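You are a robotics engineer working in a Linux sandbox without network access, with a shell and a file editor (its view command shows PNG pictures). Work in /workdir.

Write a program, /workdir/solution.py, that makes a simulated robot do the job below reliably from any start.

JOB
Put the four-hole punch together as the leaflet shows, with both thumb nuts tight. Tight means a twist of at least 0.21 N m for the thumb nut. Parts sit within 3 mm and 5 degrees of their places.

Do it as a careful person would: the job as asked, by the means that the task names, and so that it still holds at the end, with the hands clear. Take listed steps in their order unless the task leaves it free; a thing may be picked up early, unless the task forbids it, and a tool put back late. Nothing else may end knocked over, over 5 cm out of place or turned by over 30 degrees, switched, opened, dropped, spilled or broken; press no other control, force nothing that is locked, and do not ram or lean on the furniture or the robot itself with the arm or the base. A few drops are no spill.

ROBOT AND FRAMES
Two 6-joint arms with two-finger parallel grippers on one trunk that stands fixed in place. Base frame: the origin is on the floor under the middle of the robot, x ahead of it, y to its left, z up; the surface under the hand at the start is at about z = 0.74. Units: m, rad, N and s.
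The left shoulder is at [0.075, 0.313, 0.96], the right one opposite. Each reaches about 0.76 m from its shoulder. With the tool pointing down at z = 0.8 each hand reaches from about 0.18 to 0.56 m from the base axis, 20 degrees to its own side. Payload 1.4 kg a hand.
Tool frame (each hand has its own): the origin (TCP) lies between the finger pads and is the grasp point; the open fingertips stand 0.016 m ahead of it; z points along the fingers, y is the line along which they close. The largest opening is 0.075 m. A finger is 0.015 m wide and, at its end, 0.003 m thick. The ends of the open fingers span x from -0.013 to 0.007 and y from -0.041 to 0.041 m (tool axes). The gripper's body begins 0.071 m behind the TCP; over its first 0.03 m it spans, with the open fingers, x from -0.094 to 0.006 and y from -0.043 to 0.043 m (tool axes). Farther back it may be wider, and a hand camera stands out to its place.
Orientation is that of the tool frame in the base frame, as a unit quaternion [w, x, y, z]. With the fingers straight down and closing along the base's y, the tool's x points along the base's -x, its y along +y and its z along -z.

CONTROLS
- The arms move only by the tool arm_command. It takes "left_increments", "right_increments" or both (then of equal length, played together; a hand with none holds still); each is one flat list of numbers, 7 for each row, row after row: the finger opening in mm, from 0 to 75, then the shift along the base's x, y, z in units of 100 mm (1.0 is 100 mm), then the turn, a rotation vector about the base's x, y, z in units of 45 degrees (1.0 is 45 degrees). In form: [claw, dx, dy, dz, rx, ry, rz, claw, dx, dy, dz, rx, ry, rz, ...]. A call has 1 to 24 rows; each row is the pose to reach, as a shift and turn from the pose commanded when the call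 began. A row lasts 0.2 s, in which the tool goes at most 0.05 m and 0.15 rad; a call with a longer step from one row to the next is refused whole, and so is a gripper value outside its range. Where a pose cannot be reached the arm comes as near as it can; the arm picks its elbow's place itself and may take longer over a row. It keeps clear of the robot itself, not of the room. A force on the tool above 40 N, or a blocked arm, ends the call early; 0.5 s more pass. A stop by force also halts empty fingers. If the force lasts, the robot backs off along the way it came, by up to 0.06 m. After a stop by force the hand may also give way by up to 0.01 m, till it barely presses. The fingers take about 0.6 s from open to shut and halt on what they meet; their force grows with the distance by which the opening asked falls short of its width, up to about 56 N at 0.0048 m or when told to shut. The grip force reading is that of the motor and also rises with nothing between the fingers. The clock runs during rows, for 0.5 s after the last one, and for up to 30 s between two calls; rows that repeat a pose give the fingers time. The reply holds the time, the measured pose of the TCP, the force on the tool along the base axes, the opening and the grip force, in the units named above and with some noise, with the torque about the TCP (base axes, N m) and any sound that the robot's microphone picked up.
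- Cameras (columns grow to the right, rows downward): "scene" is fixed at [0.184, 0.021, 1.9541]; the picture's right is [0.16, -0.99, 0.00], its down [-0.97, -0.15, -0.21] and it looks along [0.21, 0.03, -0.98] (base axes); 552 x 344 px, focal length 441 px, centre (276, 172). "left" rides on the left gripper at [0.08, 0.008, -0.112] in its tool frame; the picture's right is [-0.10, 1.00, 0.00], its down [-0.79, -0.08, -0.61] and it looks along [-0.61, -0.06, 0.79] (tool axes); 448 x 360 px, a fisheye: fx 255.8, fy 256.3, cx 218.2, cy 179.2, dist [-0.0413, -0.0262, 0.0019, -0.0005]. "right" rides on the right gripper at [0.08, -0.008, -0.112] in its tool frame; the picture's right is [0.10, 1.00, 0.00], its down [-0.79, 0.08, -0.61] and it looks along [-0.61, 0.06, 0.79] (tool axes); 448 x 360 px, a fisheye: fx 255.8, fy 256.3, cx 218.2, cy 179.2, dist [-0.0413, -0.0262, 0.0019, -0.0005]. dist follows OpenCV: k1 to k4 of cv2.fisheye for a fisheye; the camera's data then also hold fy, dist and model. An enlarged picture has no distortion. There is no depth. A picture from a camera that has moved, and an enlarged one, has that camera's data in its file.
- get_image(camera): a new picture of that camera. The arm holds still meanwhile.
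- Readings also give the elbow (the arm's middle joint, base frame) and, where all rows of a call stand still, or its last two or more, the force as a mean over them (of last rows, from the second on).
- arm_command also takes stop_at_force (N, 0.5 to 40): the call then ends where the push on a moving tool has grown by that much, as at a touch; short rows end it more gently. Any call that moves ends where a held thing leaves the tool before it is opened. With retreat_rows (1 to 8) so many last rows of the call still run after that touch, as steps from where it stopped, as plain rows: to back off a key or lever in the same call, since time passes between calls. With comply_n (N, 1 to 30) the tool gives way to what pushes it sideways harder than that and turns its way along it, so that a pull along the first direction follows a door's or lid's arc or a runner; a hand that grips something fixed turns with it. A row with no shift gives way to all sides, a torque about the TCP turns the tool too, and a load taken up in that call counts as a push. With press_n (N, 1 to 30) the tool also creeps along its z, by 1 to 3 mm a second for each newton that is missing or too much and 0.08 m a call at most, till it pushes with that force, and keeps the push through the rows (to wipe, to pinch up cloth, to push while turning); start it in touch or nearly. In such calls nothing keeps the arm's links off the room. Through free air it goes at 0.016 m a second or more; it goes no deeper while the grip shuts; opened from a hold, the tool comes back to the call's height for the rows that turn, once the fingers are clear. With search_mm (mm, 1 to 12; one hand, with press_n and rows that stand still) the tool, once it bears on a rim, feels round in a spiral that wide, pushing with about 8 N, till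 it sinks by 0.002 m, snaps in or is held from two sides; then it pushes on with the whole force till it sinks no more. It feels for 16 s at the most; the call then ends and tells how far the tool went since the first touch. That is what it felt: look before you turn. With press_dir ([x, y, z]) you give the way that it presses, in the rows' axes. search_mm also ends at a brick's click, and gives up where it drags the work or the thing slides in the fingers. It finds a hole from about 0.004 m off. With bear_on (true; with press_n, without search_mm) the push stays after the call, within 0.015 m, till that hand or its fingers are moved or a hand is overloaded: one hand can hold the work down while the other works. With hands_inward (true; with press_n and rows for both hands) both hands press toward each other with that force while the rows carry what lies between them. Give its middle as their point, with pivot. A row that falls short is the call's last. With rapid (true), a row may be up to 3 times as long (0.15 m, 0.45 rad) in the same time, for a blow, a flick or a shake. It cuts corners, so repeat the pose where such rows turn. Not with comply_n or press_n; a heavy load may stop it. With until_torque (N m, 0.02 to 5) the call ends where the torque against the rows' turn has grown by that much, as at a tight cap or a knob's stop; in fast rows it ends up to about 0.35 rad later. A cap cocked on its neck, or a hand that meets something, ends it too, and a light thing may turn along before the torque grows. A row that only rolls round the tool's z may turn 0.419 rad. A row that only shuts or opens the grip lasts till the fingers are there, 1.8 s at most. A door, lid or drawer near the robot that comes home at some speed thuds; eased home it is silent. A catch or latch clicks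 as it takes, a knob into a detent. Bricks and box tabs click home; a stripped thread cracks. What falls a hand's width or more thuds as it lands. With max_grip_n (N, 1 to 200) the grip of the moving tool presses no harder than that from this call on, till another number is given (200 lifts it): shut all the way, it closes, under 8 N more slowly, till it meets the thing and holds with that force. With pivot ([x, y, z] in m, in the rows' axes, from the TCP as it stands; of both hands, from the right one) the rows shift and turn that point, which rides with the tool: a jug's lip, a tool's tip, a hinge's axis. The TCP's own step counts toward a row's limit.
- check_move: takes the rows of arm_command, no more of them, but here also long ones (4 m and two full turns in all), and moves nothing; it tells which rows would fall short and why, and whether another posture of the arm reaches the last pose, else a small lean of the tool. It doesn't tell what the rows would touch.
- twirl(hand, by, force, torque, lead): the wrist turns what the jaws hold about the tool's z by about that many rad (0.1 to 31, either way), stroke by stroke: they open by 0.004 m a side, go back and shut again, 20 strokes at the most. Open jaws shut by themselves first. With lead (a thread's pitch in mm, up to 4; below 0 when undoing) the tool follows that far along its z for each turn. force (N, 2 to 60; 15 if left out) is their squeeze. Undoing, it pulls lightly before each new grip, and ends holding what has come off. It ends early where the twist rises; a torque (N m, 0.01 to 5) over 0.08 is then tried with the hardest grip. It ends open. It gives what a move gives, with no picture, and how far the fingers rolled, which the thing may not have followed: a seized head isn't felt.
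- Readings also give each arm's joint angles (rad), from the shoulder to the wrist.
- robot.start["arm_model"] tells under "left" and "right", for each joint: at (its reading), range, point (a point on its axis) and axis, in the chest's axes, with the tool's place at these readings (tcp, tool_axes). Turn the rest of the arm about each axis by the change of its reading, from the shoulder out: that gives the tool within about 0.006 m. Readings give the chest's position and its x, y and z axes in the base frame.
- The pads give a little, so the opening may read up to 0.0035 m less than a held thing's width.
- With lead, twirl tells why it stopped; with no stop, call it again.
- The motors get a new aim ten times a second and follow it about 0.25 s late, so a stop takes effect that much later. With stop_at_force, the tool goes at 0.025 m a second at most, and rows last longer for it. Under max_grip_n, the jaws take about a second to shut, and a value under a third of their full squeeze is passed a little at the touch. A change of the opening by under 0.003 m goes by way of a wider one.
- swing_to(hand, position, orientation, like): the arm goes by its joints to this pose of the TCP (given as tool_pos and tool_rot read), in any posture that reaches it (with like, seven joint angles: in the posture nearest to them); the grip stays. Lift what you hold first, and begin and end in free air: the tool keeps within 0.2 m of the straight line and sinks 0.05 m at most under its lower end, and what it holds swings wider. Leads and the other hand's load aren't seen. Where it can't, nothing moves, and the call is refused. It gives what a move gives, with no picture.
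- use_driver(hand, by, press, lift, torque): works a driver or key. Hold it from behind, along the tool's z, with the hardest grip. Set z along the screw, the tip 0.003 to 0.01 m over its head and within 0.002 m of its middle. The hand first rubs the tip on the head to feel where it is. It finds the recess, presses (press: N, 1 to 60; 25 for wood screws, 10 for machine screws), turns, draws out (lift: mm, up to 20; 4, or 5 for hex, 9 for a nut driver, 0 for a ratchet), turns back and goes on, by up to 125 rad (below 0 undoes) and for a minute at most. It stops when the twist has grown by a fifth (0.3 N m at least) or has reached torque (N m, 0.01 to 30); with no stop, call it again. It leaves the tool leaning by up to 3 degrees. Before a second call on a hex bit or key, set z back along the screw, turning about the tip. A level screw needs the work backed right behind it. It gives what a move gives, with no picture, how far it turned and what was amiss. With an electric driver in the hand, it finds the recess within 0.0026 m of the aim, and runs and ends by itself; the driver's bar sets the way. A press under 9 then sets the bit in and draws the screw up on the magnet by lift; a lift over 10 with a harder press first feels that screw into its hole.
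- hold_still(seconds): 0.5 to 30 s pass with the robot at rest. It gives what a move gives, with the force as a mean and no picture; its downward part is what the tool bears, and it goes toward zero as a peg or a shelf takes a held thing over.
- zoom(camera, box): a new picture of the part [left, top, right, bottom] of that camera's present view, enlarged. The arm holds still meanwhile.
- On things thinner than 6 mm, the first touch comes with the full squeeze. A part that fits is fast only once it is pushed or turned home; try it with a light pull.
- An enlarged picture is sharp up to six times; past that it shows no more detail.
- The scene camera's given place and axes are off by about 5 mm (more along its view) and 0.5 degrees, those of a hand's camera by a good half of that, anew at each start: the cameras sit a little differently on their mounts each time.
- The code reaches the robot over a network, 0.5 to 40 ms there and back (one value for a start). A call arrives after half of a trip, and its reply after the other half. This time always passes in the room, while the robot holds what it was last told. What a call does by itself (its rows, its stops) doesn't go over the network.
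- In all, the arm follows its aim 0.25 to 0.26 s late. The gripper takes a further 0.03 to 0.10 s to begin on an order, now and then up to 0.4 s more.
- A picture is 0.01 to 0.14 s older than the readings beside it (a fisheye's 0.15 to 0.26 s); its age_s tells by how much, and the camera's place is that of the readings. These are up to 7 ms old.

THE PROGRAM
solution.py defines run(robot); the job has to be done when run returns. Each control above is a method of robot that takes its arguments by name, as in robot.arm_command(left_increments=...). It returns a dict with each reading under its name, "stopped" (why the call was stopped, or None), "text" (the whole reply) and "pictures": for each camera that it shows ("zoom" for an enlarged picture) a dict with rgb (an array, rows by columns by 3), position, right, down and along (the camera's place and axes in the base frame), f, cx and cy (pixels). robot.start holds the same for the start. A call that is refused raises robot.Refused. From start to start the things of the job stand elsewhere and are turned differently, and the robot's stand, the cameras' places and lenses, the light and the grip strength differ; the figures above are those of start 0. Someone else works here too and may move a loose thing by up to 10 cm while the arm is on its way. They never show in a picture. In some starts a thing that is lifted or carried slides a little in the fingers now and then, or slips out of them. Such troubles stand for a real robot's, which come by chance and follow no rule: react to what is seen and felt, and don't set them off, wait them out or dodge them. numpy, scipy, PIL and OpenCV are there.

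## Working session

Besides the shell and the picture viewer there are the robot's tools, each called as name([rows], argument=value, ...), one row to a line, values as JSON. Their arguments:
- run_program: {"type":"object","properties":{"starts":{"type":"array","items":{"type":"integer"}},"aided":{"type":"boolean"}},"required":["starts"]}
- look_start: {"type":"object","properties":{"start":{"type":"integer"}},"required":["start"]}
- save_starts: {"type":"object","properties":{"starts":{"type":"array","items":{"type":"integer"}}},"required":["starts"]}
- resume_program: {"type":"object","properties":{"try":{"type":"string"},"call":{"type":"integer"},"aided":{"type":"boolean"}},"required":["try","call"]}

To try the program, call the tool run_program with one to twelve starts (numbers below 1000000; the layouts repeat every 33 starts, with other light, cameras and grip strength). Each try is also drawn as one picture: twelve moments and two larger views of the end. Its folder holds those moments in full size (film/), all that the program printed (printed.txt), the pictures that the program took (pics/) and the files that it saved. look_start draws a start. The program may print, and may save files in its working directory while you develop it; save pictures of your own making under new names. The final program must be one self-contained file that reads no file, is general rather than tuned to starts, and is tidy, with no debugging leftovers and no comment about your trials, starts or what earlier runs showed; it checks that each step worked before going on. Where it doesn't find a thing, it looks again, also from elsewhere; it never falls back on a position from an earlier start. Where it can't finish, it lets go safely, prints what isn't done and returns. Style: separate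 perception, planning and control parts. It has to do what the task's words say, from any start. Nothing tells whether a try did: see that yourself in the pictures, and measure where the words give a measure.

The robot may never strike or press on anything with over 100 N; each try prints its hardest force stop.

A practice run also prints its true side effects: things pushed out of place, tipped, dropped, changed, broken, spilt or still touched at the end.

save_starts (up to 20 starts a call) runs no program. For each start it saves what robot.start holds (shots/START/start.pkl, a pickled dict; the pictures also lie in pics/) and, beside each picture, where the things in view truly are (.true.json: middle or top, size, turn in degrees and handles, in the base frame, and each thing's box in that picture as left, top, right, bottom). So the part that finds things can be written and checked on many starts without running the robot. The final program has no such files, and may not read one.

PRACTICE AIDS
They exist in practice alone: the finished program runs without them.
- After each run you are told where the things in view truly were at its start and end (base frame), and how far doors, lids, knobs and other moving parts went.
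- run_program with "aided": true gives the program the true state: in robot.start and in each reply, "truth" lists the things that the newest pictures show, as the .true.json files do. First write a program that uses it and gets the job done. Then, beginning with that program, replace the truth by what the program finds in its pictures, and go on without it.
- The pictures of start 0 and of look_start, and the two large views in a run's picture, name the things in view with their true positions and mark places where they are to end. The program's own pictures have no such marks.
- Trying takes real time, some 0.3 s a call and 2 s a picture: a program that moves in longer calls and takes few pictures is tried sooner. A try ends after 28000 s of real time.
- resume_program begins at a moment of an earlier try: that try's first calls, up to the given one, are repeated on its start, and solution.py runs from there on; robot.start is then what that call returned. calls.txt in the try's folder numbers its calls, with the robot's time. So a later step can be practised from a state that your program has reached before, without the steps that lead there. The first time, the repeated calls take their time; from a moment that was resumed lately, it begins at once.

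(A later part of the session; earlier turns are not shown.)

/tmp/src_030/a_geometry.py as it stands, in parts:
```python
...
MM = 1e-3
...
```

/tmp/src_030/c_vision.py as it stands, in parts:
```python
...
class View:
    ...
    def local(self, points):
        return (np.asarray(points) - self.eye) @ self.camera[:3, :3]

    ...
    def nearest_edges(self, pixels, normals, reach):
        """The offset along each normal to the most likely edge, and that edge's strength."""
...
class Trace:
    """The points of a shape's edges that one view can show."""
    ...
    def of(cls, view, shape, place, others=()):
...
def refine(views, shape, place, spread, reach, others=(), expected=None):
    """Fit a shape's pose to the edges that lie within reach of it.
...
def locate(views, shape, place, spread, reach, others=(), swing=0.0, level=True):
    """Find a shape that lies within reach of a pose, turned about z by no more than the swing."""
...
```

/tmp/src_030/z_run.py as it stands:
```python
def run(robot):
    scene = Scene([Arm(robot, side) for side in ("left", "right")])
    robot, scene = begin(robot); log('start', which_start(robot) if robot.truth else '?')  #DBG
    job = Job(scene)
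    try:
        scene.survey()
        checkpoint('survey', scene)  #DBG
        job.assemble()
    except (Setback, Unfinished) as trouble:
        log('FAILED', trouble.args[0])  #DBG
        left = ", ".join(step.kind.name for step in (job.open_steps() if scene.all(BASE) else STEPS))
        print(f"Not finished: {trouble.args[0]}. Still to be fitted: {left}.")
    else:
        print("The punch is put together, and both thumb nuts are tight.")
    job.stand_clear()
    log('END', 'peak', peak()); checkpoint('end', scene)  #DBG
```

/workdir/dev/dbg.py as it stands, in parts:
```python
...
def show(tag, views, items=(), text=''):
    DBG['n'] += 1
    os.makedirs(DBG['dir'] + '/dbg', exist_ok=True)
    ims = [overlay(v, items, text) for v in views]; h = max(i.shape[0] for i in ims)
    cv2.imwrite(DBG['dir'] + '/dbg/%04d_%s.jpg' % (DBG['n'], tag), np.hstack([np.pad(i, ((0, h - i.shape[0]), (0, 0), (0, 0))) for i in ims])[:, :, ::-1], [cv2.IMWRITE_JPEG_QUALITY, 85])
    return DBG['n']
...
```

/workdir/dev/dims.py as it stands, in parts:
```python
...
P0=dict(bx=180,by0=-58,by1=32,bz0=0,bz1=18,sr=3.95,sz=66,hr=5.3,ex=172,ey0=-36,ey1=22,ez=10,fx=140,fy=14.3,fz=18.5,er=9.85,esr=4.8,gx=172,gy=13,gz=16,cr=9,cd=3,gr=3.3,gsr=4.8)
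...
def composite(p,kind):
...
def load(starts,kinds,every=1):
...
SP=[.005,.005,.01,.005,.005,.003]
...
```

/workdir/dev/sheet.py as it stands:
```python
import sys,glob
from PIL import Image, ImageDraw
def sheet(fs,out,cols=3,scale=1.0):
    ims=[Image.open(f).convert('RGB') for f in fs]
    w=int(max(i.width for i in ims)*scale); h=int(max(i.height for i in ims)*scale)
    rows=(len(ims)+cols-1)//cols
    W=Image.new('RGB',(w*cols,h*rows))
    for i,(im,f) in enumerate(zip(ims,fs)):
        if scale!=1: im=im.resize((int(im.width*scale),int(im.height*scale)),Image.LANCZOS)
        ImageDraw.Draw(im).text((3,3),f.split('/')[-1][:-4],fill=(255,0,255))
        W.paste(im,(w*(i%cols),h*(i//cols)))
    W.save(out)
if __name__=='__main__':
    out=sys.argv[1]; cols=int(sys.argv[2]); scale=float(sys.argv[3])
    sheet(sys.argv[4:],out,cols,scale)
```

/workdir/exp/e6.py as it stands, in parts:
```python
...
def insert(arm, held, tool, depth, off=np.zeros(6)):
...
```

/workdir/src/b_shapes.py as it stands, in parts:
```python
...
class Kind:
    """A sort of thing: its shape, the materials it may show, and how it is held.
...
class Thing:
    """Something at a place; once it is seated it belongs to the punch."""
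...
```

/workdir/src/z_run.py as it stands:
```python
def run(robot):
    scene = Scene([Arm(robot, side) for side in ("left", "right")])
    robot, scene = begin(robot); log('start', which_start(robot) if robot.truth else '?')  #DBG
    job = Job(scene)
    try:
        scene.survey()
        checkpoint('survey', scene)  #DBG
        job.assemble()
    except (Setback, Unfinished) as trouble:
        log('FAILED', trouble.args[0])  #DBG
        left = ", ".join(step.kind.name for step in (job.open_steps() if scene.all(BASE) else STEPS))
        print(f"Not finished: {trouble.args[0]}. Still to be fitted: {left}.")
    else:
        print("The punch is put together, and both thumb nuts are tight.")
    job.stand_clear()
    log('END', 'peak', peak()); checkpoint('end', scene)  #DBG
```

```bash
cd /workdir; cat > /tmp/t5.py <<'EOF'
import sys; sys.path.insert(0,'/workdir/dev')
from dims import *
data=load((0,3,5,7,9,12,1,16,18),('die','collar','thumb nut','spring','pin'),3)
keep=[]
for d in data:
    f=locate(d[0],composite(P0,d[3]),d[1],SP,6*MM,d[2])
    if f.share>.62: d[1]=f.place; keep.append(d)
print(len(keep))
# linearised: residual per point against dims by finite differences on edge points
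def points(p,d):
    return composite(p,d[3])
p=dict(P0); names=list(p)
def cost(p,update=False):
    tot=[]; C={k:composite(p,k) for k in ('die','collar','thumb nut','spring','pin')}
    for d in keep:
        V=d[0]; sh=C[d[3]]
        if update: d[1]=refine(V,sh,d[1],[.02]*3+[.01]*3,1*MM,d[2]).place
        tr=Trace.of(V[0],sh,d[1],d[2]); size=V[0].local(tr.points)[:,2]/V[0].focal
        o,st=V[0].nearest_edges(tr.pixels,tr.normals,4); ok=st>V[0].faint
        tot.append(np.average(np.where(ok,np.minimum(np.abs(o)*size/MM,.8),.8),weights=tr.lengths))
    return np.mean(tot)
print(cost(p,True),cost(p,True))
for step in (.5,.25,.15):
    for n in names:
        c=[]
        for k in (-2,-1,0,1,2):
            q=dict(p); q[n]+=k*step; c.append(cost(q)+1e-4*abs(k))
        p[n]+=(np.argmin(c)-2)*step
    print({k:round(float(v),2) for k,v in p.items() if abs(v-P0[k])>.01},'%.4f'%cost(p,True),flush=True)
for d in keep[::len(keep)//6][:6]: show('d',d[0],[Thing(Kind('x',composite(p,d[3]),()),d[1])]+d[2],d[4])
EOF
rm -f /tmp/w/dbg/*; time OMP_NUM_THREADS=1 python3 /tmp/t5.py; python3 dev/sheet.py /tmp/a.png 3 1 /tmp/w/dbg/*_d.jpg
```

```text
78
0.25436587307921127 0.2540417539409977
{'er': 8.85} 0.2539
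{'sz': 65.75, 'ez': 9.75, 'er': 8.85} 0.2524
{'bz0': 0.15, 'sr': 3.8, 'sz': 65.75, 'ez': 9.75, 'er': 8.85} 0.2507
real	3m14.423s
user	3m12.923s
sys	0m1.437s
```

View /tmp/a.png

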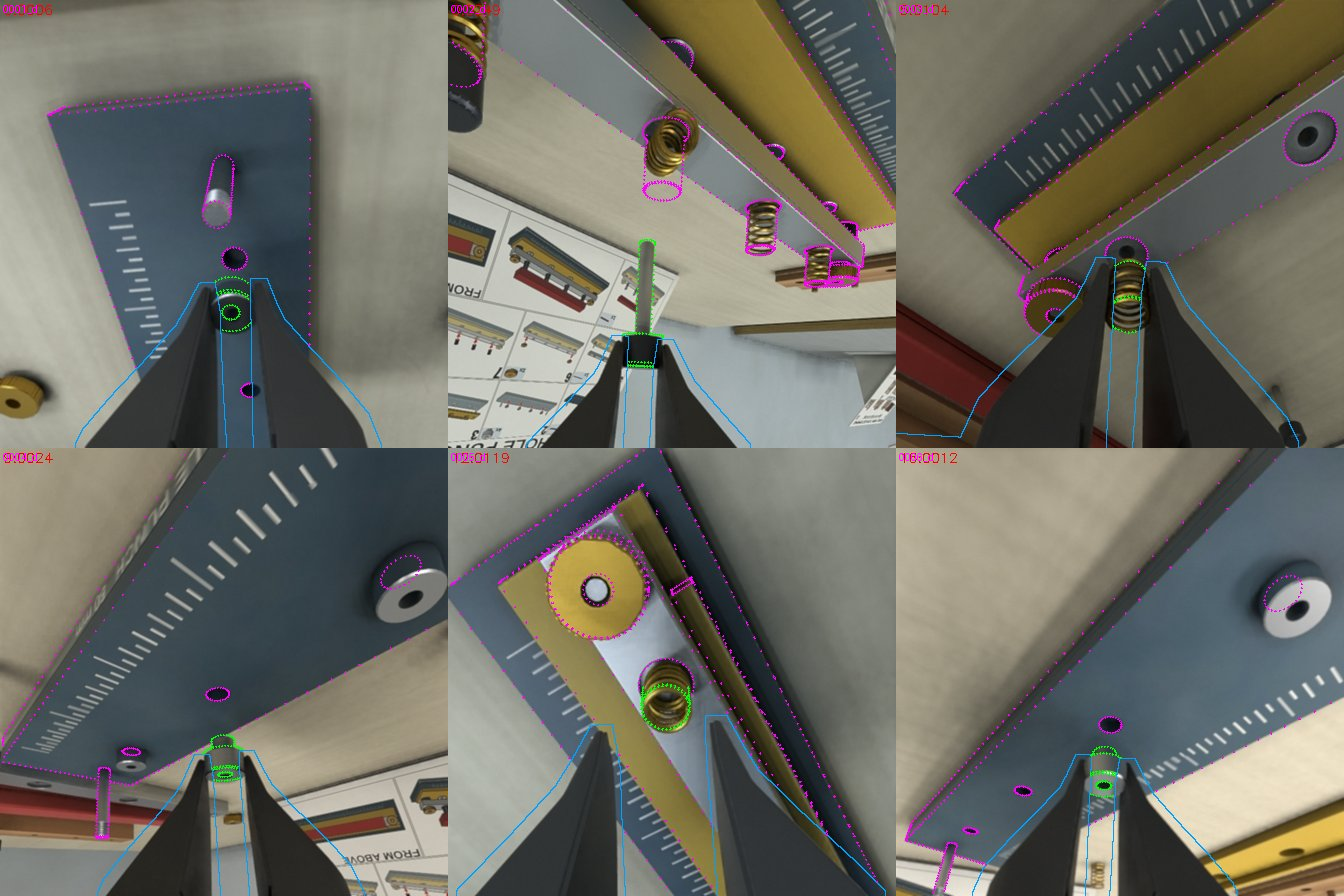

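```bash
cd /workdir; cat dev/snd.py; python3 dev/snd.py 030 spring pin handle | cut -c1-260
```

```text
import sys,re,glob,collections,numpy as np
R=collections.defaultdict(list)
for d in sorted(glob.glob(f'/workdir/runs/{sys.argv[1]}_start*')):
    kind=''; rec=None
    for l in open(d+'/log.txt'):
        if ' PICK ' in l:
            m=re.search(r'PICK (.*?) (left|right).*pitch (\S+)',l); kind=m.group(1); rec=dict(s=d.split('start')[1],call=l.split()[2],pitch=m.group(3),ev=[]); R[kind].append(rec)
        elif rec is None: continue
        elif '  sound' in l: rec['ev'].append('S%.1f'%np.mean([float(x) for x in re.findall(r'-?\d+\.?\d*',l.split('sound')[1].split('ray')[0])]))
        elif '  gap' in l: rec['ev'].append('%.0f'%max(float(x) for x in re.findall(r'-?\d+\.?\d*',l.split('gap')[1].split(']')[0])))
        elif 'settled' in l: rec['ev'].append('|')
        elif ' done ' in l: rec['ev'].append('done'+l.split('done')[1].split()[0]+l.split('] [')[1].split(']')[0].join('[]').replace('  ',' '))
        elif 'SEATED' in l: rec['ev'].append('OK')
        elif 'SETBACK' in l: rec['ev'].append('!'+l.split('SETBACK')[1].strip()[:40])
for k in sys.argv[2:]:
    print('==',k)
    for r in R[k]: print(r['s'],r['call'],'p'+r['pitch'],' '.join(r['ev'])[:230])
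== spring
0 1052 p0 -2 -2 S-5.0 | 3 2 -5 -6 !the spring finds nothing beside its seat
0 1137 p0 3 S0.4 | 3 -0 done0.66[0. 0.] OK
0 1161 p0 8 S5.2 | 0 done0.62[-0.1 -0.1] OK
0 1182 p7 !the spring lies differently
0 1190 p30 !the spring has gone from its place
0 1246 p30 !the fingers missed the spring
0 1305 p30 !the punch isn't seen
0 1377 p0 !the spring has gone from its place
0 1433 p0 4 S1.3 | 3 1 done0.72[0.2 0.2] OK
0 1458 p38 1 S-2.2 | -0 done0.48[0. 0.] OK
12 877 p0 0 -0 S-3.2 | 0 done0.70[0. 0.] OK
12 899 p0 2 S-0.7 | 2 -0 done0.64[-0.2 -0.2] OK
12 925 p15 -3 -4 S-7.4 | 3 3 -4 -9 !the spring finds nothing beside its seat
12 1011 p0 1 S-2.4 | 2 -0 done0.78[-0. -0.] OK
12 1038 p30 1 S-2.0 | 0 done0.80[-0.1 -0.1] OK
5 610 p0 -2 -2 S-5.0 | 2 -0 done0.70[-0. -0.] OK
5 635 p0 1 S-2.3 | 2 -0 done0.78[-0.1 -0.1] OK
5 659 p15 -3 -5 !the spring finds nothing beside its seat
5 733 p0 !the spring has gone from its place
5 791 p0 -2 -2 S-4.8 | 2 2 -6 -6 !the spring finds nothing beside its seat
5 879 p0 4 S1.1 | 3 3 5 S2.4 | 1 done0.65[0. 0.] OK
5 912 p30 -2 -2 S-4.7 | 3 3 -2 -2 S-4.6 | 3 2 -1 -1 S-4.2 | 3 3 -1 -1 S-4.3 | 2 2 -3 -5 !the spring finds nothing beside its seat
5 1033 p0 !the fingers missed the spring
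5 1092 p0 6 S3.4 | 2 1 done0.73[-0.1 -0.1] OK
9 512 p0 3 S0.4 | 2 -0 done0.79[-0. -0.] OK
9 536 p15 -3 -3 S-6.3 | 3 2 -2 -2 S-5.1 | 2 -0 done0.76[0. 0.] OK
9 575 p23 -3 -4 S-6.5 | 3 3 -3 -3 S-5.9 | 3 3 -3 -3 S-6.1 | 3 3 -2 -3 S-5.6 | 2 0 done0.81[-0.1 -0.1] OK
9 638 p22 -4 -4 S-6.9 | 3 3 -3 -3 S-6.0 | 3 3 -3 -3 S-6.0 | 3 4 -3 -3 S-6.0 | 4 3 -2 -4 S-6.6 | 6 -2 done0.08[0. 0.] done0.21[0. 0.] !the spring isn't seen on its seat
9 769 p28 !the spring has gone from its place !no spring is within reach
9 925 p37 !the fingers missed the spring !no spring is within reach
9 1084 p6 !the fingers missed the spring !no spring is within reach !no spring is within reach !no spring is within reach !no spring is within reach !no spring is within reach
== pin
0 1482 p15 12 S-2.1 | 28 11 0 done0.85[-0.1 -0.1] OK
0 1507 p7 14 S0.2 | 29 11 3 -2 done0.35[0. 0.] OK
0 1533 p49 
0 1551 p31 13 S-0.9 | 28 3 -0 done0.69[0.1 0.1] OK
0 1575 p52 !the fingers missed the pin
0 1634 p55 !no pin is within reach
0 1693 p60 !no pin is within reach
0 1752 p50 
0 1762 p40 !no pin is within reach
0 1821 p32 !the pin has gone from its place
0 1877 p55 
0 1887 p50 !the pin lies differently
12 1061 p0 14 S-0.2 | 36 16 S1.8 | 37 16 S1.9 | 30 11 1 done0.62[0.1 0.1] OK
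12 1102 p7 19 S4.6 | 37 17 S3.1 | 37 15 S1.2 | 37 19 S5.2 | 35 18 S3.8 | 37 !the pin doesn't go into its seat
12 1211 p0 11 11 S-2.8 | 28 7 6 6 6 11 11 S-3.4 | 28 11 7 6 12 S-2.2 | 29 11 6 5 done0.69[-0.1 -0.1] OK
12 1267 p22 !the right arm was stopped: stopped in ro !the right arm was stopped: stopped in ro !the right arm was stopped: stopped in ro !the right arm was stopped: stopped in ro !the right arm was stopped: stopped in ro !the right arm was s
5 1118 p0 14 S-0.3 | 27 10 11 13 S-0.8 | 28 -0 done0.38[-0.1 -0.1] OK
5 1152 p15 13 S-0.7 | 32 11 11 14 S-0.4 | 27 11 1 done0.69[-0.1 -0.1] OK
5 1189 p30 13 S-1.0 | 28 2 done0.79[-0.1 -0.1] OK
5 1212 p37 14 S0.0 | 24 3 -0 done0.80[-0.1 -0.1] OK
== handle
```

```bash
cd /workdir; ls runs/030_start5/dbg | grep -E "(ref|done).jpg" | sed -n '52,80p' | tr '\n' ' '; echo; ls runs/030_start12/dbg | grep -E "(ref|done|pre).jpg" | tail -32 | tr '\n' ' '; echo;  ls runs/030_start0/dbg | grep -E "(ref|done|pre).jpg" | tail -32 | tr '\n' ' '
```

```text
0138_ref.jpg 0139_ref.jpg 0140_done.jpg 0144_ref.jpg 0146_ref.jpg 0147_ref.jpg 0148_done.jpg 0152_ref.jpg 0154_ref.jpg 0155_ref.jpg 0156_done.jpg 0160_ref.jpg 0161_ref.jpg 0162_done.jpg 0166_ref.jpg 0167_ref.jpg 0168_done.jpg 0171_ref.jpg 0176_ref.jpg 0177_done.jpg 0180_ref.jpg 0206_ref.jpg 0211_ref.jpg 0212_done.jpg 0215_ref.jpg 0228_ref.jpg 0229_done.jpg 
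0124_ref.jpg 0125_ref.jpg 0126_done.jpg 0127_pre.jpg 0130_ref.jpg 0132_ref.jpg 0136_pre.jpg 0139_ref.jpg 0140_ref.jpg 0141_done.jpg 0142_pre.jpg 0145_ref.jpg 0146_ref.jpg 0147_done.jpg 0148_pre.jpg 0151_ref.jpg 0153_ref.jpg 0155_ref.jpg 0156_ref.jpg 0157_done.jpg 0158_pre.jpg 0161_ref.jpg 0163_ref.jpg 0165_ref.jpg 0167_ref.jpg 0169_ref.jpg 0173_pre.jpg 0176_ref.jpg 0178_ref.jpg 0180_ref.jpg 0181_ref.jpg 0182_done.jpg 
0221_ref.jpg 0222_ref.jpg 0226_pre.jpg 0228_pre.jpg 0231_ref.jpg 0232_ref.jpg 0233_done.jpg 0234_pre.jpg 0237_ref.jpg 0238_ref.jpg 0239_done.jpg 0240_pre.jpg 0243_ref.jpg 0244_ref.jpg 0245_done.jpg 0246_pre.jpg 0249_ref.jpg 0250_ref.jpg 0251_done.jpg 0252_pre.jpg 0255_pre.jpg 0258_ref.jpg 0259_ref.jpg 0260_done.jpg 0261_pre.jpg 0263_pre.jpg 0265_pre.jpg 0267_pre.jpg 0268_pre.jpg 0270_pre.jpg 0272_pre.jpg 0273_pre.jpg 
```

```bash
cd /workdir; A=runs/030_start5/dbg; B=runs/030_start12/dbg; C=runs/030_start0/dbg; python3 dev/sheet.py /tmp/a.png 4 0.8 $A/0140_done.jpg $A/0144_ref.jpg $A/0146_ref.jpg $A/0148_done.jpg $B/0151_ref.jpg $B/0161_ref.jpg $B/0169_ref.jpg $B/0182_done.jpg $C/0239_done.jpg $C/0251_done.jpg $A/0177_done.jpg $A/0229_done.jpg; awk '$3>=1267 && $3<=1280' runs/030_start12/log.txt | grep -v "joints allow a turn about the tool's z of: [^s]*$" | cut -c1-200 | head -14; grep "found pin\|thing pin " runs/030_start12/log.txt | cut -c1-140
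```

```text
 1869  117 1267 PICK pin right [603.2 -77.7 764.4] tilt 0 cost 3.2 pitch 22 final
 1876  117 1269   reply arm_command ["right joints allow a turn about the tool's z of: [1.92, -2.094]", 'stops so far: 1', 'stopped in row 1 (right hand): the arm was blocked; the commanded pose is no
 1876  117 1269 SETBACK the right arm was stopped: stopped in row 1 (right hand): the arm was blocked; the commanded pose is now the measured one
 1877  117 1270   reply arm_command ["right joints allow a turn about the tool's z of: [1.92, -2.094]", 'stops so far: 1']
 1878  117 1271   reply arm_command ["right joints allow a turn about the tool's z of: [1.92, -2.094]", 'stops so far: 1']
 1879  117 1272   reply arm_command ["right joints allow a turn about the tool's z of: [1.92, -2.094]", 'stops so far: 2, the hardest at 40 N', 'stopped in row 3 (right hand): the force on the tool pa
 1879  117 1272 SETBACK the right arm was stopped: stopped in row 3 (right hand): the force on the tool passed its limit at 40 N (the readings are from after the stop); the commanded pose is now the m
 1880  117 1273   reply arm_command ["right joints allow a turn about the tool's z of: [1.92, -2.094]", 'stops so far: 2, the hardest at 40 N']
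 1881  117 1274   reply arm_command ["right joints allow a turn about the tool's z of: [1.92, -2.094]", 'stops so far: 2, the hardest at 40 N']
 1882  117 1275   reply arm_command ["right joints allow a turn about the tool's z of: [1.92, -2.094]", 'stops so far: 3, the hardest at 40 N', 'stopped in row 5 (right hand): the force on the tool pa
 1882  117 1275 SETBACK the right arm was stopped: stopped in row 5 (right hand): the force on the tool passed its limit at 40 N (the readings are from after the stop); the commanded pose is now the m
 1884  117 1276   reply arm_command ["right joints allow a turn about the tool's z of: [1.92, -2.094]", 'stops so far: 3, the hardest at 40 N']
 1884  117 1277   reply arm_command ["right joints allow a turn about the tool's z of: [1.92, -2.094]", 'stops so far: 3, the hardest at 40 N']
 1885  117 1278   reply arm_command ["right hand out of reach, approached as far as the arm can: row 3 (row 3: the arm can't take that pose from this posture; short by 0.008 m and 0.0 rad)", "right jo
   67   33  108 thing pin rack [ 503.5 -389.6  753.5] yaw -3 tilt 0
   67   33  108 thing pin [602.2 -26.2 764.5] yaw 0 tilt 0
   67   33  108 thing pin [ 308.5 -501.1  765.3] yaw 0 tilt 0
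   67   33  108 thing pin [603.2 -77.7 764.4] yaw -0 tilt 0
   67   33  108 thing pin [ 563.  -475.2  765.1] yaw 0 tilt 0
```

View /tmp/a.png

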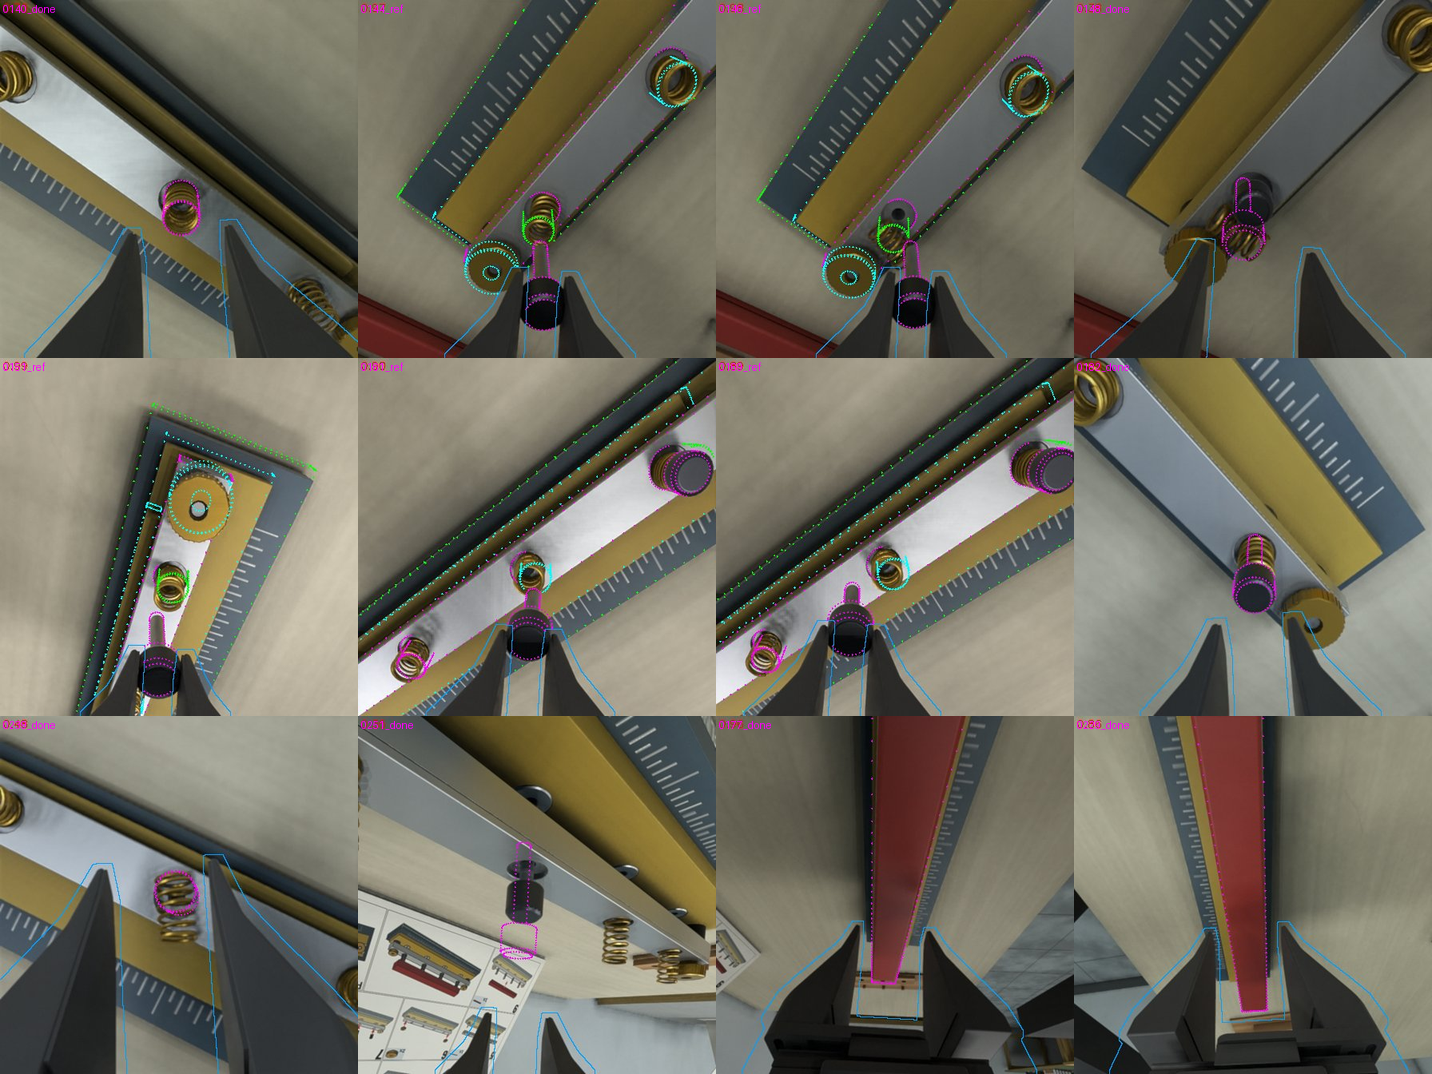

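```bash
cd /workdir; python3 dev/snd.py 030 "paper bed" "guide bar" "handle bar" collar | cut -c1-250; awk '$3>=645 && $3<=680' runs/030_start0/log.txt | grep -v "joints allow" | cut -c1-170 | head -24
```

```text
== paper bed
0 510 p8 | 51 42 25 8 5 5 done0.96[0.1 0.4] OK
1 279 p0 | 51 51 | 50 44 35 34 done0.78[32.5 12.5] done0.94[1.6 3.4] done0.81[1.3 1.7] OK
11 270 p23 | 50 49 | 50 49 | 50 49 | 50 50 | 50 44 21 4 done0.35[12.  9.4] done0.38[6. 4.4] !the paper bed isn't seen on its seat !no paper bed is within reach !no paper bed is within reach !no paper bed is within reach !no paper bed is with
12 198 p8 | 39 38 done0.95[ 9.6 39.4] done0.96[ 9.6 39.4] done0.97[ 9.4 39.7] done0.97[ 9.5 39.8] done0.97[ 9.4 39.8] !the paper bed isn't down on its seat
12 230 p3 !the paper bed has gone from its place !no paper bed is within reach !no paper bed is within reach
12 391 p0 | 39 16 10 10 done0.33[40. 45.8] done0.25[58.8 34.5] !the paper bed isn't seen on its seat !no paper bed is within reach !no paper bed is within reach
12 574 p13 | 43 20 2 done0.94[1.5 1.9] OK
16 484 p30 | 49 42 19 12 11 done0.98[15.6 0.8] done0.98[16.7 0.8] done0.98[15.8 0.9] done0.98[16.3 0.6] done0.98[17.2 0.6] !the paper bed isn't down on its seat
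16 540 p2 | 40 21 11 13 done0.99[18.  2.6] done0.99[18.1 2. ] done0.99[18.  2.1] done0.99[18.3 2. ] done0.99[18.3 1.9] !the paper bed isn't down on its seat
16 590 p3 | 44 22 16 13 10 done0.99[17.7 1.2] done0.98[18.3 2.2] done0.98[19.1 1.6] done0.97[18.1 2.2] done0.98[18.1 2.1] !the paper bed isn't down on its seat
16 642 p3 | 49 42 23 4 3 done0.97[1.4 2.8] done0.97[2. 2.2] OK
18 327 p30 | 46 36 12 0 done0.79[0. 1.7] OK
2 457 p30 !the paper bed has gone from its place
2 514 p30 | 49 40 20 2 done0.85[-0.1 1. ] OK
3 202 p23 
3 219 p0 | 43 38 38 done0.97[2.2 0.4] OK
5 261 p8 | 46 38 19 3 done0.95[0.5 2.3] OK
7 283 p8 | 46 39 19 1 done0.96[1.3 0.9] OK
8 280 p15 
8 299 p15 | 42 22 11 11 done0.98[11.8 0.2] done0.96[ 1.4 -0.1] OK
9 257 p15 | 48 38 14 1 done0.94[0.8 2.2] OK
== guide bar
0 645 p30 | 26 19 18 done0.32[ 9.9 -3.7] done0.97[ 8.6 20. ] done0.98[11.3 22.1] done0.92[13.5 5. ] done0.86[13.6 4.2] done0.91[13.5 4.7] !the guide bar isn't down on its seat
0 701 p6 | 29 21 18 18 done0.97[14. 17.2] done0.98[13.6 17.7] done0.95[14.6 16.2] done0.97[14.2 17.5] done0.97[14. 18.] !the guide bar isn't down on its seat
0 754 p9 | 29 28 | 27 27 | 28 18 17 done1.00[13.8 17.5] done0.99[13.9 18. ] done0.99[14.4 18.1] done0.99[13.5 17.4] done0.99[13.8 18. ] !the guide bar isn't down on its seat
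0 824 p9 | 28 19 18 done0.98[13.5 18.2] done0.98[13.9 18.1] done0.98[13.5 17.9] done0.98[14.1 17.9] done0.98[13.6 17.7] !the guide bar isn't down on its seat
0 874 p9 | 28 18 1 done0.98[-0.8 1.5] OK
1 372 p0 | 30 30 | 30 24 | 30 25 | 30 22 4 4 done0.28[23.6 39.1] done0.31[2.5 8.6] !the guide bar isn't seen on its seat !no guide bar is within reach !no guide bar is within reach !no guide bar is within reach !no guide bar is within reac
12 646 p8 | 14 -0 done0.97[ 1. -2.1] OK
3 287 p8 | 19 3 done0.98[ 2.4 -0.8] OK
5 383 p15 | 27 23 14 14 done0.96[ 1.2 14.4] done0.96[ 0.3 -2. ] OK
7 411 p37 | 24 16 -1 done0.96[ 0.1 -2.9] OK
8 393 p30 | 30 26 | 30 30 | 25 20 3 done0.73[6.8 4.4] done0.98[14.5 7.1] done0.78[11.2 8.9] done0.77[35.6 35.5] done0.67[18.3 0.8] !the guide bar isn't down on its seat
8 473 p12 !the guide bar has gone from its place !no guide bar is within reach !no guide bar is within reach !no guide bar is within reach !no guide bar is within reach !no guide bar is within reach !no guide bar is within reach !no guide b
9 332 p8 | 22 17 16 done0.97[-3. -4.4] OK
== handle bar
5 1235 p23 7 S0.6 | 9 2 done0.96[ 4. 10.] !the handle bar isn't down on its seat
5 1269 p8 8 S0.7 | 9 8 7 S0.5 | 8 7 6 S-0.5 | 8 8 6 S0.1 | 8 4 6 S0.0 | 9 10 !the handle bar doesn't go into its seat
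5 1406 p8 7 S0.6 | 7 2 done0.99[4.6 1.5] !the handle bar isn't down on its seat
5 1438 p7 8 S1.5 | 8 8 8 S-0.2 | 9 9 6 S0.1 | 4 2 done0.86[-2.5 3.1] OK
== collar
0 543 p0 | 31 11 -2 done0.88[-0.1 -0.1] OK
0 563 p45 !the fingers missed the collar
0 623 p30 | 30 8 -2 done0.90[-0.4 -0.4] OK
1 327 p7 | 32 13 -0 done0.84[0.1 0.1] OK
1 348 p7 | 35 25 5 -3 done0.84[0.2 0.2] OK
12 601 p0 | 30 8 -0 done0.84[-0. -0.] OK
12 621 p38 | 36 27 6 -1 done0.88[-0.4 -0.4] OK
16 679 p8 | 36 29 7 -1 done0.84[0.1 0.1] OK !no collar is within reach
16 753 p30 !the fingers missed the collar !no collar is within reach
16 865 p30 !the fingers missed the collar !no collar is within reach
16 977 p30 !the fingers missed the collar !no collar is within reach
16 1089 p0 !the collar has gone from its place
16 1145 p0 !the collar has gone from its place
16 1201 p0 !the collar has gone from its place !no collar is within reach
18 356 p30 | 32 12 -0 done0.92[-0.2 -0.2] OK
18 376 p38 
18 394 p0 | 37 28 7 -1 done0.82[-0.2 -0.2] OK !no guide bar is within reach !no guide bar is within reach !no guide bar is within reach !no guide bar is within reach !no guide bar is within reach !no guide bar is within reach !no guide bar 
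2 543 p0 | 37 26 5 -1 done0.86[-0.1 -0.1] OK
2 566 p38 !the punch isn't seen
2 639 p0 | 30 8 -2 done0.82[-0.1 -0.1] OK !no guide bar is within reach !no guide bar is within reach !no guide bar is within reach !no guide bar is within reach !no guide bar is within reach !no guide bar is within reach !no guide bar is 
3 245 p0 | 30 9 -1 done0.87[-0.1 -0.1] OK
3 265 p23 | 32 4 -2 done0.90[-0.2 -0.2] OK
5 290 p0 | 38 27 6 -1 done0.92[-0.1 -0.1] OK
5 313 p30 | 35 15 -3 done0.66[-0.5 -0.5] OK !no guide bar is within reach
7 312 p0 | 37 26 5 -2 done0.81[0.1 0.1] OK
7 336 p15 | 37 30 9 -1 done0.84[-0.1 -0.1] OK !no guide bar is within reach
8 333 p0 | 36 24 3 -0 done0.76[0. 0.] OK
8 356 p15 
8 373 p15 | 30 10 1 done0.70[0.2 0.2] OK
9 286 p0 | 37 26 6 -1 done0.91[-0. -0.] OK
9 309 p45 | 30 10 -2 done0.87[-0.4 -0.4] OK
  889   71  645 PICK guide bar right [ 469.  -181.6  748. ] tilt 0 cost 4.7 pitch 30 final
  895   71  649  bar 0.98 1004 [ 1.4 -5.5 -1.4  2.3  1.3 -2.9]
  895   71  649  bar 0.98 1006 [-1.9  4.2  1.  -0.4  0.7  1.1]
  895   71  649  delta [-0.5 -1.4 -0.3  1.8  2.  -1.8] no truth
  902   71  652  closed 0.0259 56.3 miss [-3.   3.3 -1.6  1.5  0.3  0.8]
  904   71  654  held [ 0.3 -0.  12.5] [-0.1  2.7 -0.5  0.2  0.  -0.3] 0.96 no truth
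  912   71  656 balance [-1.5 -2.  -8.1 -1.8  4.1  0.3] weight [3.4 5.3 3.4]
  912   71  657  ref 0.61 1050 [-0.6 -0.6  1.  -1.2  0.4 -0.5] sd [4.9 4.8 3.  0.5 4.8 1.8]
  914   71  659  held [ 0.5  0.  12.2] [-0.2 -0.9 -2.1 -0.2  0.1  0.3] 0.89 no truth
  914   71  660  ref 0.70 437 [ 3.8 -0.4  0.2 -1.  -0.1 -1.8] sd [3.9 5.  1.8 0.2 1.5 0.4]
  919   72  661   settled [-0.9 -4.2 -1.4 -0.3 -1.4 33.9]
  920   72  663  held [ 0.3  0.1 12.6] [-1.2 -5.  -1.1 -0.1  0.   0.1] 0.91 no truth
  920   72  663   gap [25.8 20.1] [ -9.2 -18.1   0.8   1.6  -2.1  22.9] [-0.2, 0.5, -2.2]
  932   72  667  held [ 0.2  0.1 12.7] [-1.1  0.5 -0.3  0.1  0.  -0. ] 0.89 no truth
  932   72  667   gap [18.9 19.3] [-3.   1.1 -1.6  2.2 -2.9 19.1] [-0.8, -0.9, -3.3]
  936   72  669  held [ 0.3  0.1 12.6] [-1.  35.6 -0.4  0.4 -0.  -0.6] 0.88 no truth
  936   72  669   gap [ 8.5 18.4] [-4.1 31.3 -4.   2.3 -2.8 13.4] [0.5, 0.1, 2.6]
  942   72  673  ref 0.76 545 [ 0.7 -0.2  2.5 -2.1 -0.5 -1.2] sd [3.8 5.  1.9 0.1 2.8 0.4]
  942   72  673  done 0.32 [ 42.9   1.5 -22.3   2.5   0.    3.1] [ 9.9 -3.7] no truth
  945   72  676  ref 0.91 288 [-0.3  0.1 -5.1  2.9  0.3 -0.1] sd [5.  5.  1.8 0.1 2.9 1.9]
  945   72  676  done 0.97 [-36.2   9.3   2.    1.4   3.8  14.3] [ 8.6 20. ] no truth
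  953   72  678   pushed [18.1 -9.1  8.7 -2.4  1.7  2.7] [0.8, -0.4, 14.9]
```

```bash
cd /workdir; ls; wc -l src/*; cat build.py
```

```text
build.py
dev
exp
pics
runs
shots
solution.py
src
start0
   190 src/a_geometry.py
   281 src/b_shapes.py
   307 src/c_vision.py
   154 src/d_calib.py
   477 src/e_scene.py
    64 src/e_vclose.py
   315 src/f_plan.py
   225 src/g_arm.py
   139 src/h_scene.py
   414 src/i_handling.py
    97 src/j_nuts.py
   109 src/y_job.py
    16 src/z_run.py
  2788 total
import glob,re,sys
dbg='final' not in sys.argv
files=[a for a in sys.argv[1:] if a.endswith('.py')]
src=sorted(glob.glob('/workdir/src/[a-y]_*.py'))+(files or ['/workdir/src/z_run.py'])
out=[]
for f in src:
    L=[l for l in open(f).read().rstrip('\n').split('\n') if not re.match(r'from [a-z]_\w+ import',l) and (dbg or not l.endswith('#DBG'))]
    out.append('\n'.join(L).strip('\n'))
    if dbg and len(out)==1: out.append(open('/workdir/dev/dbg.py').read())
s='\n\n\n'.join(out)+'\n'
open('/workdir/solution.py','w').write(s); compile(s,'solution.py','exec'); print(len(s.split('\n')),'lines')
```

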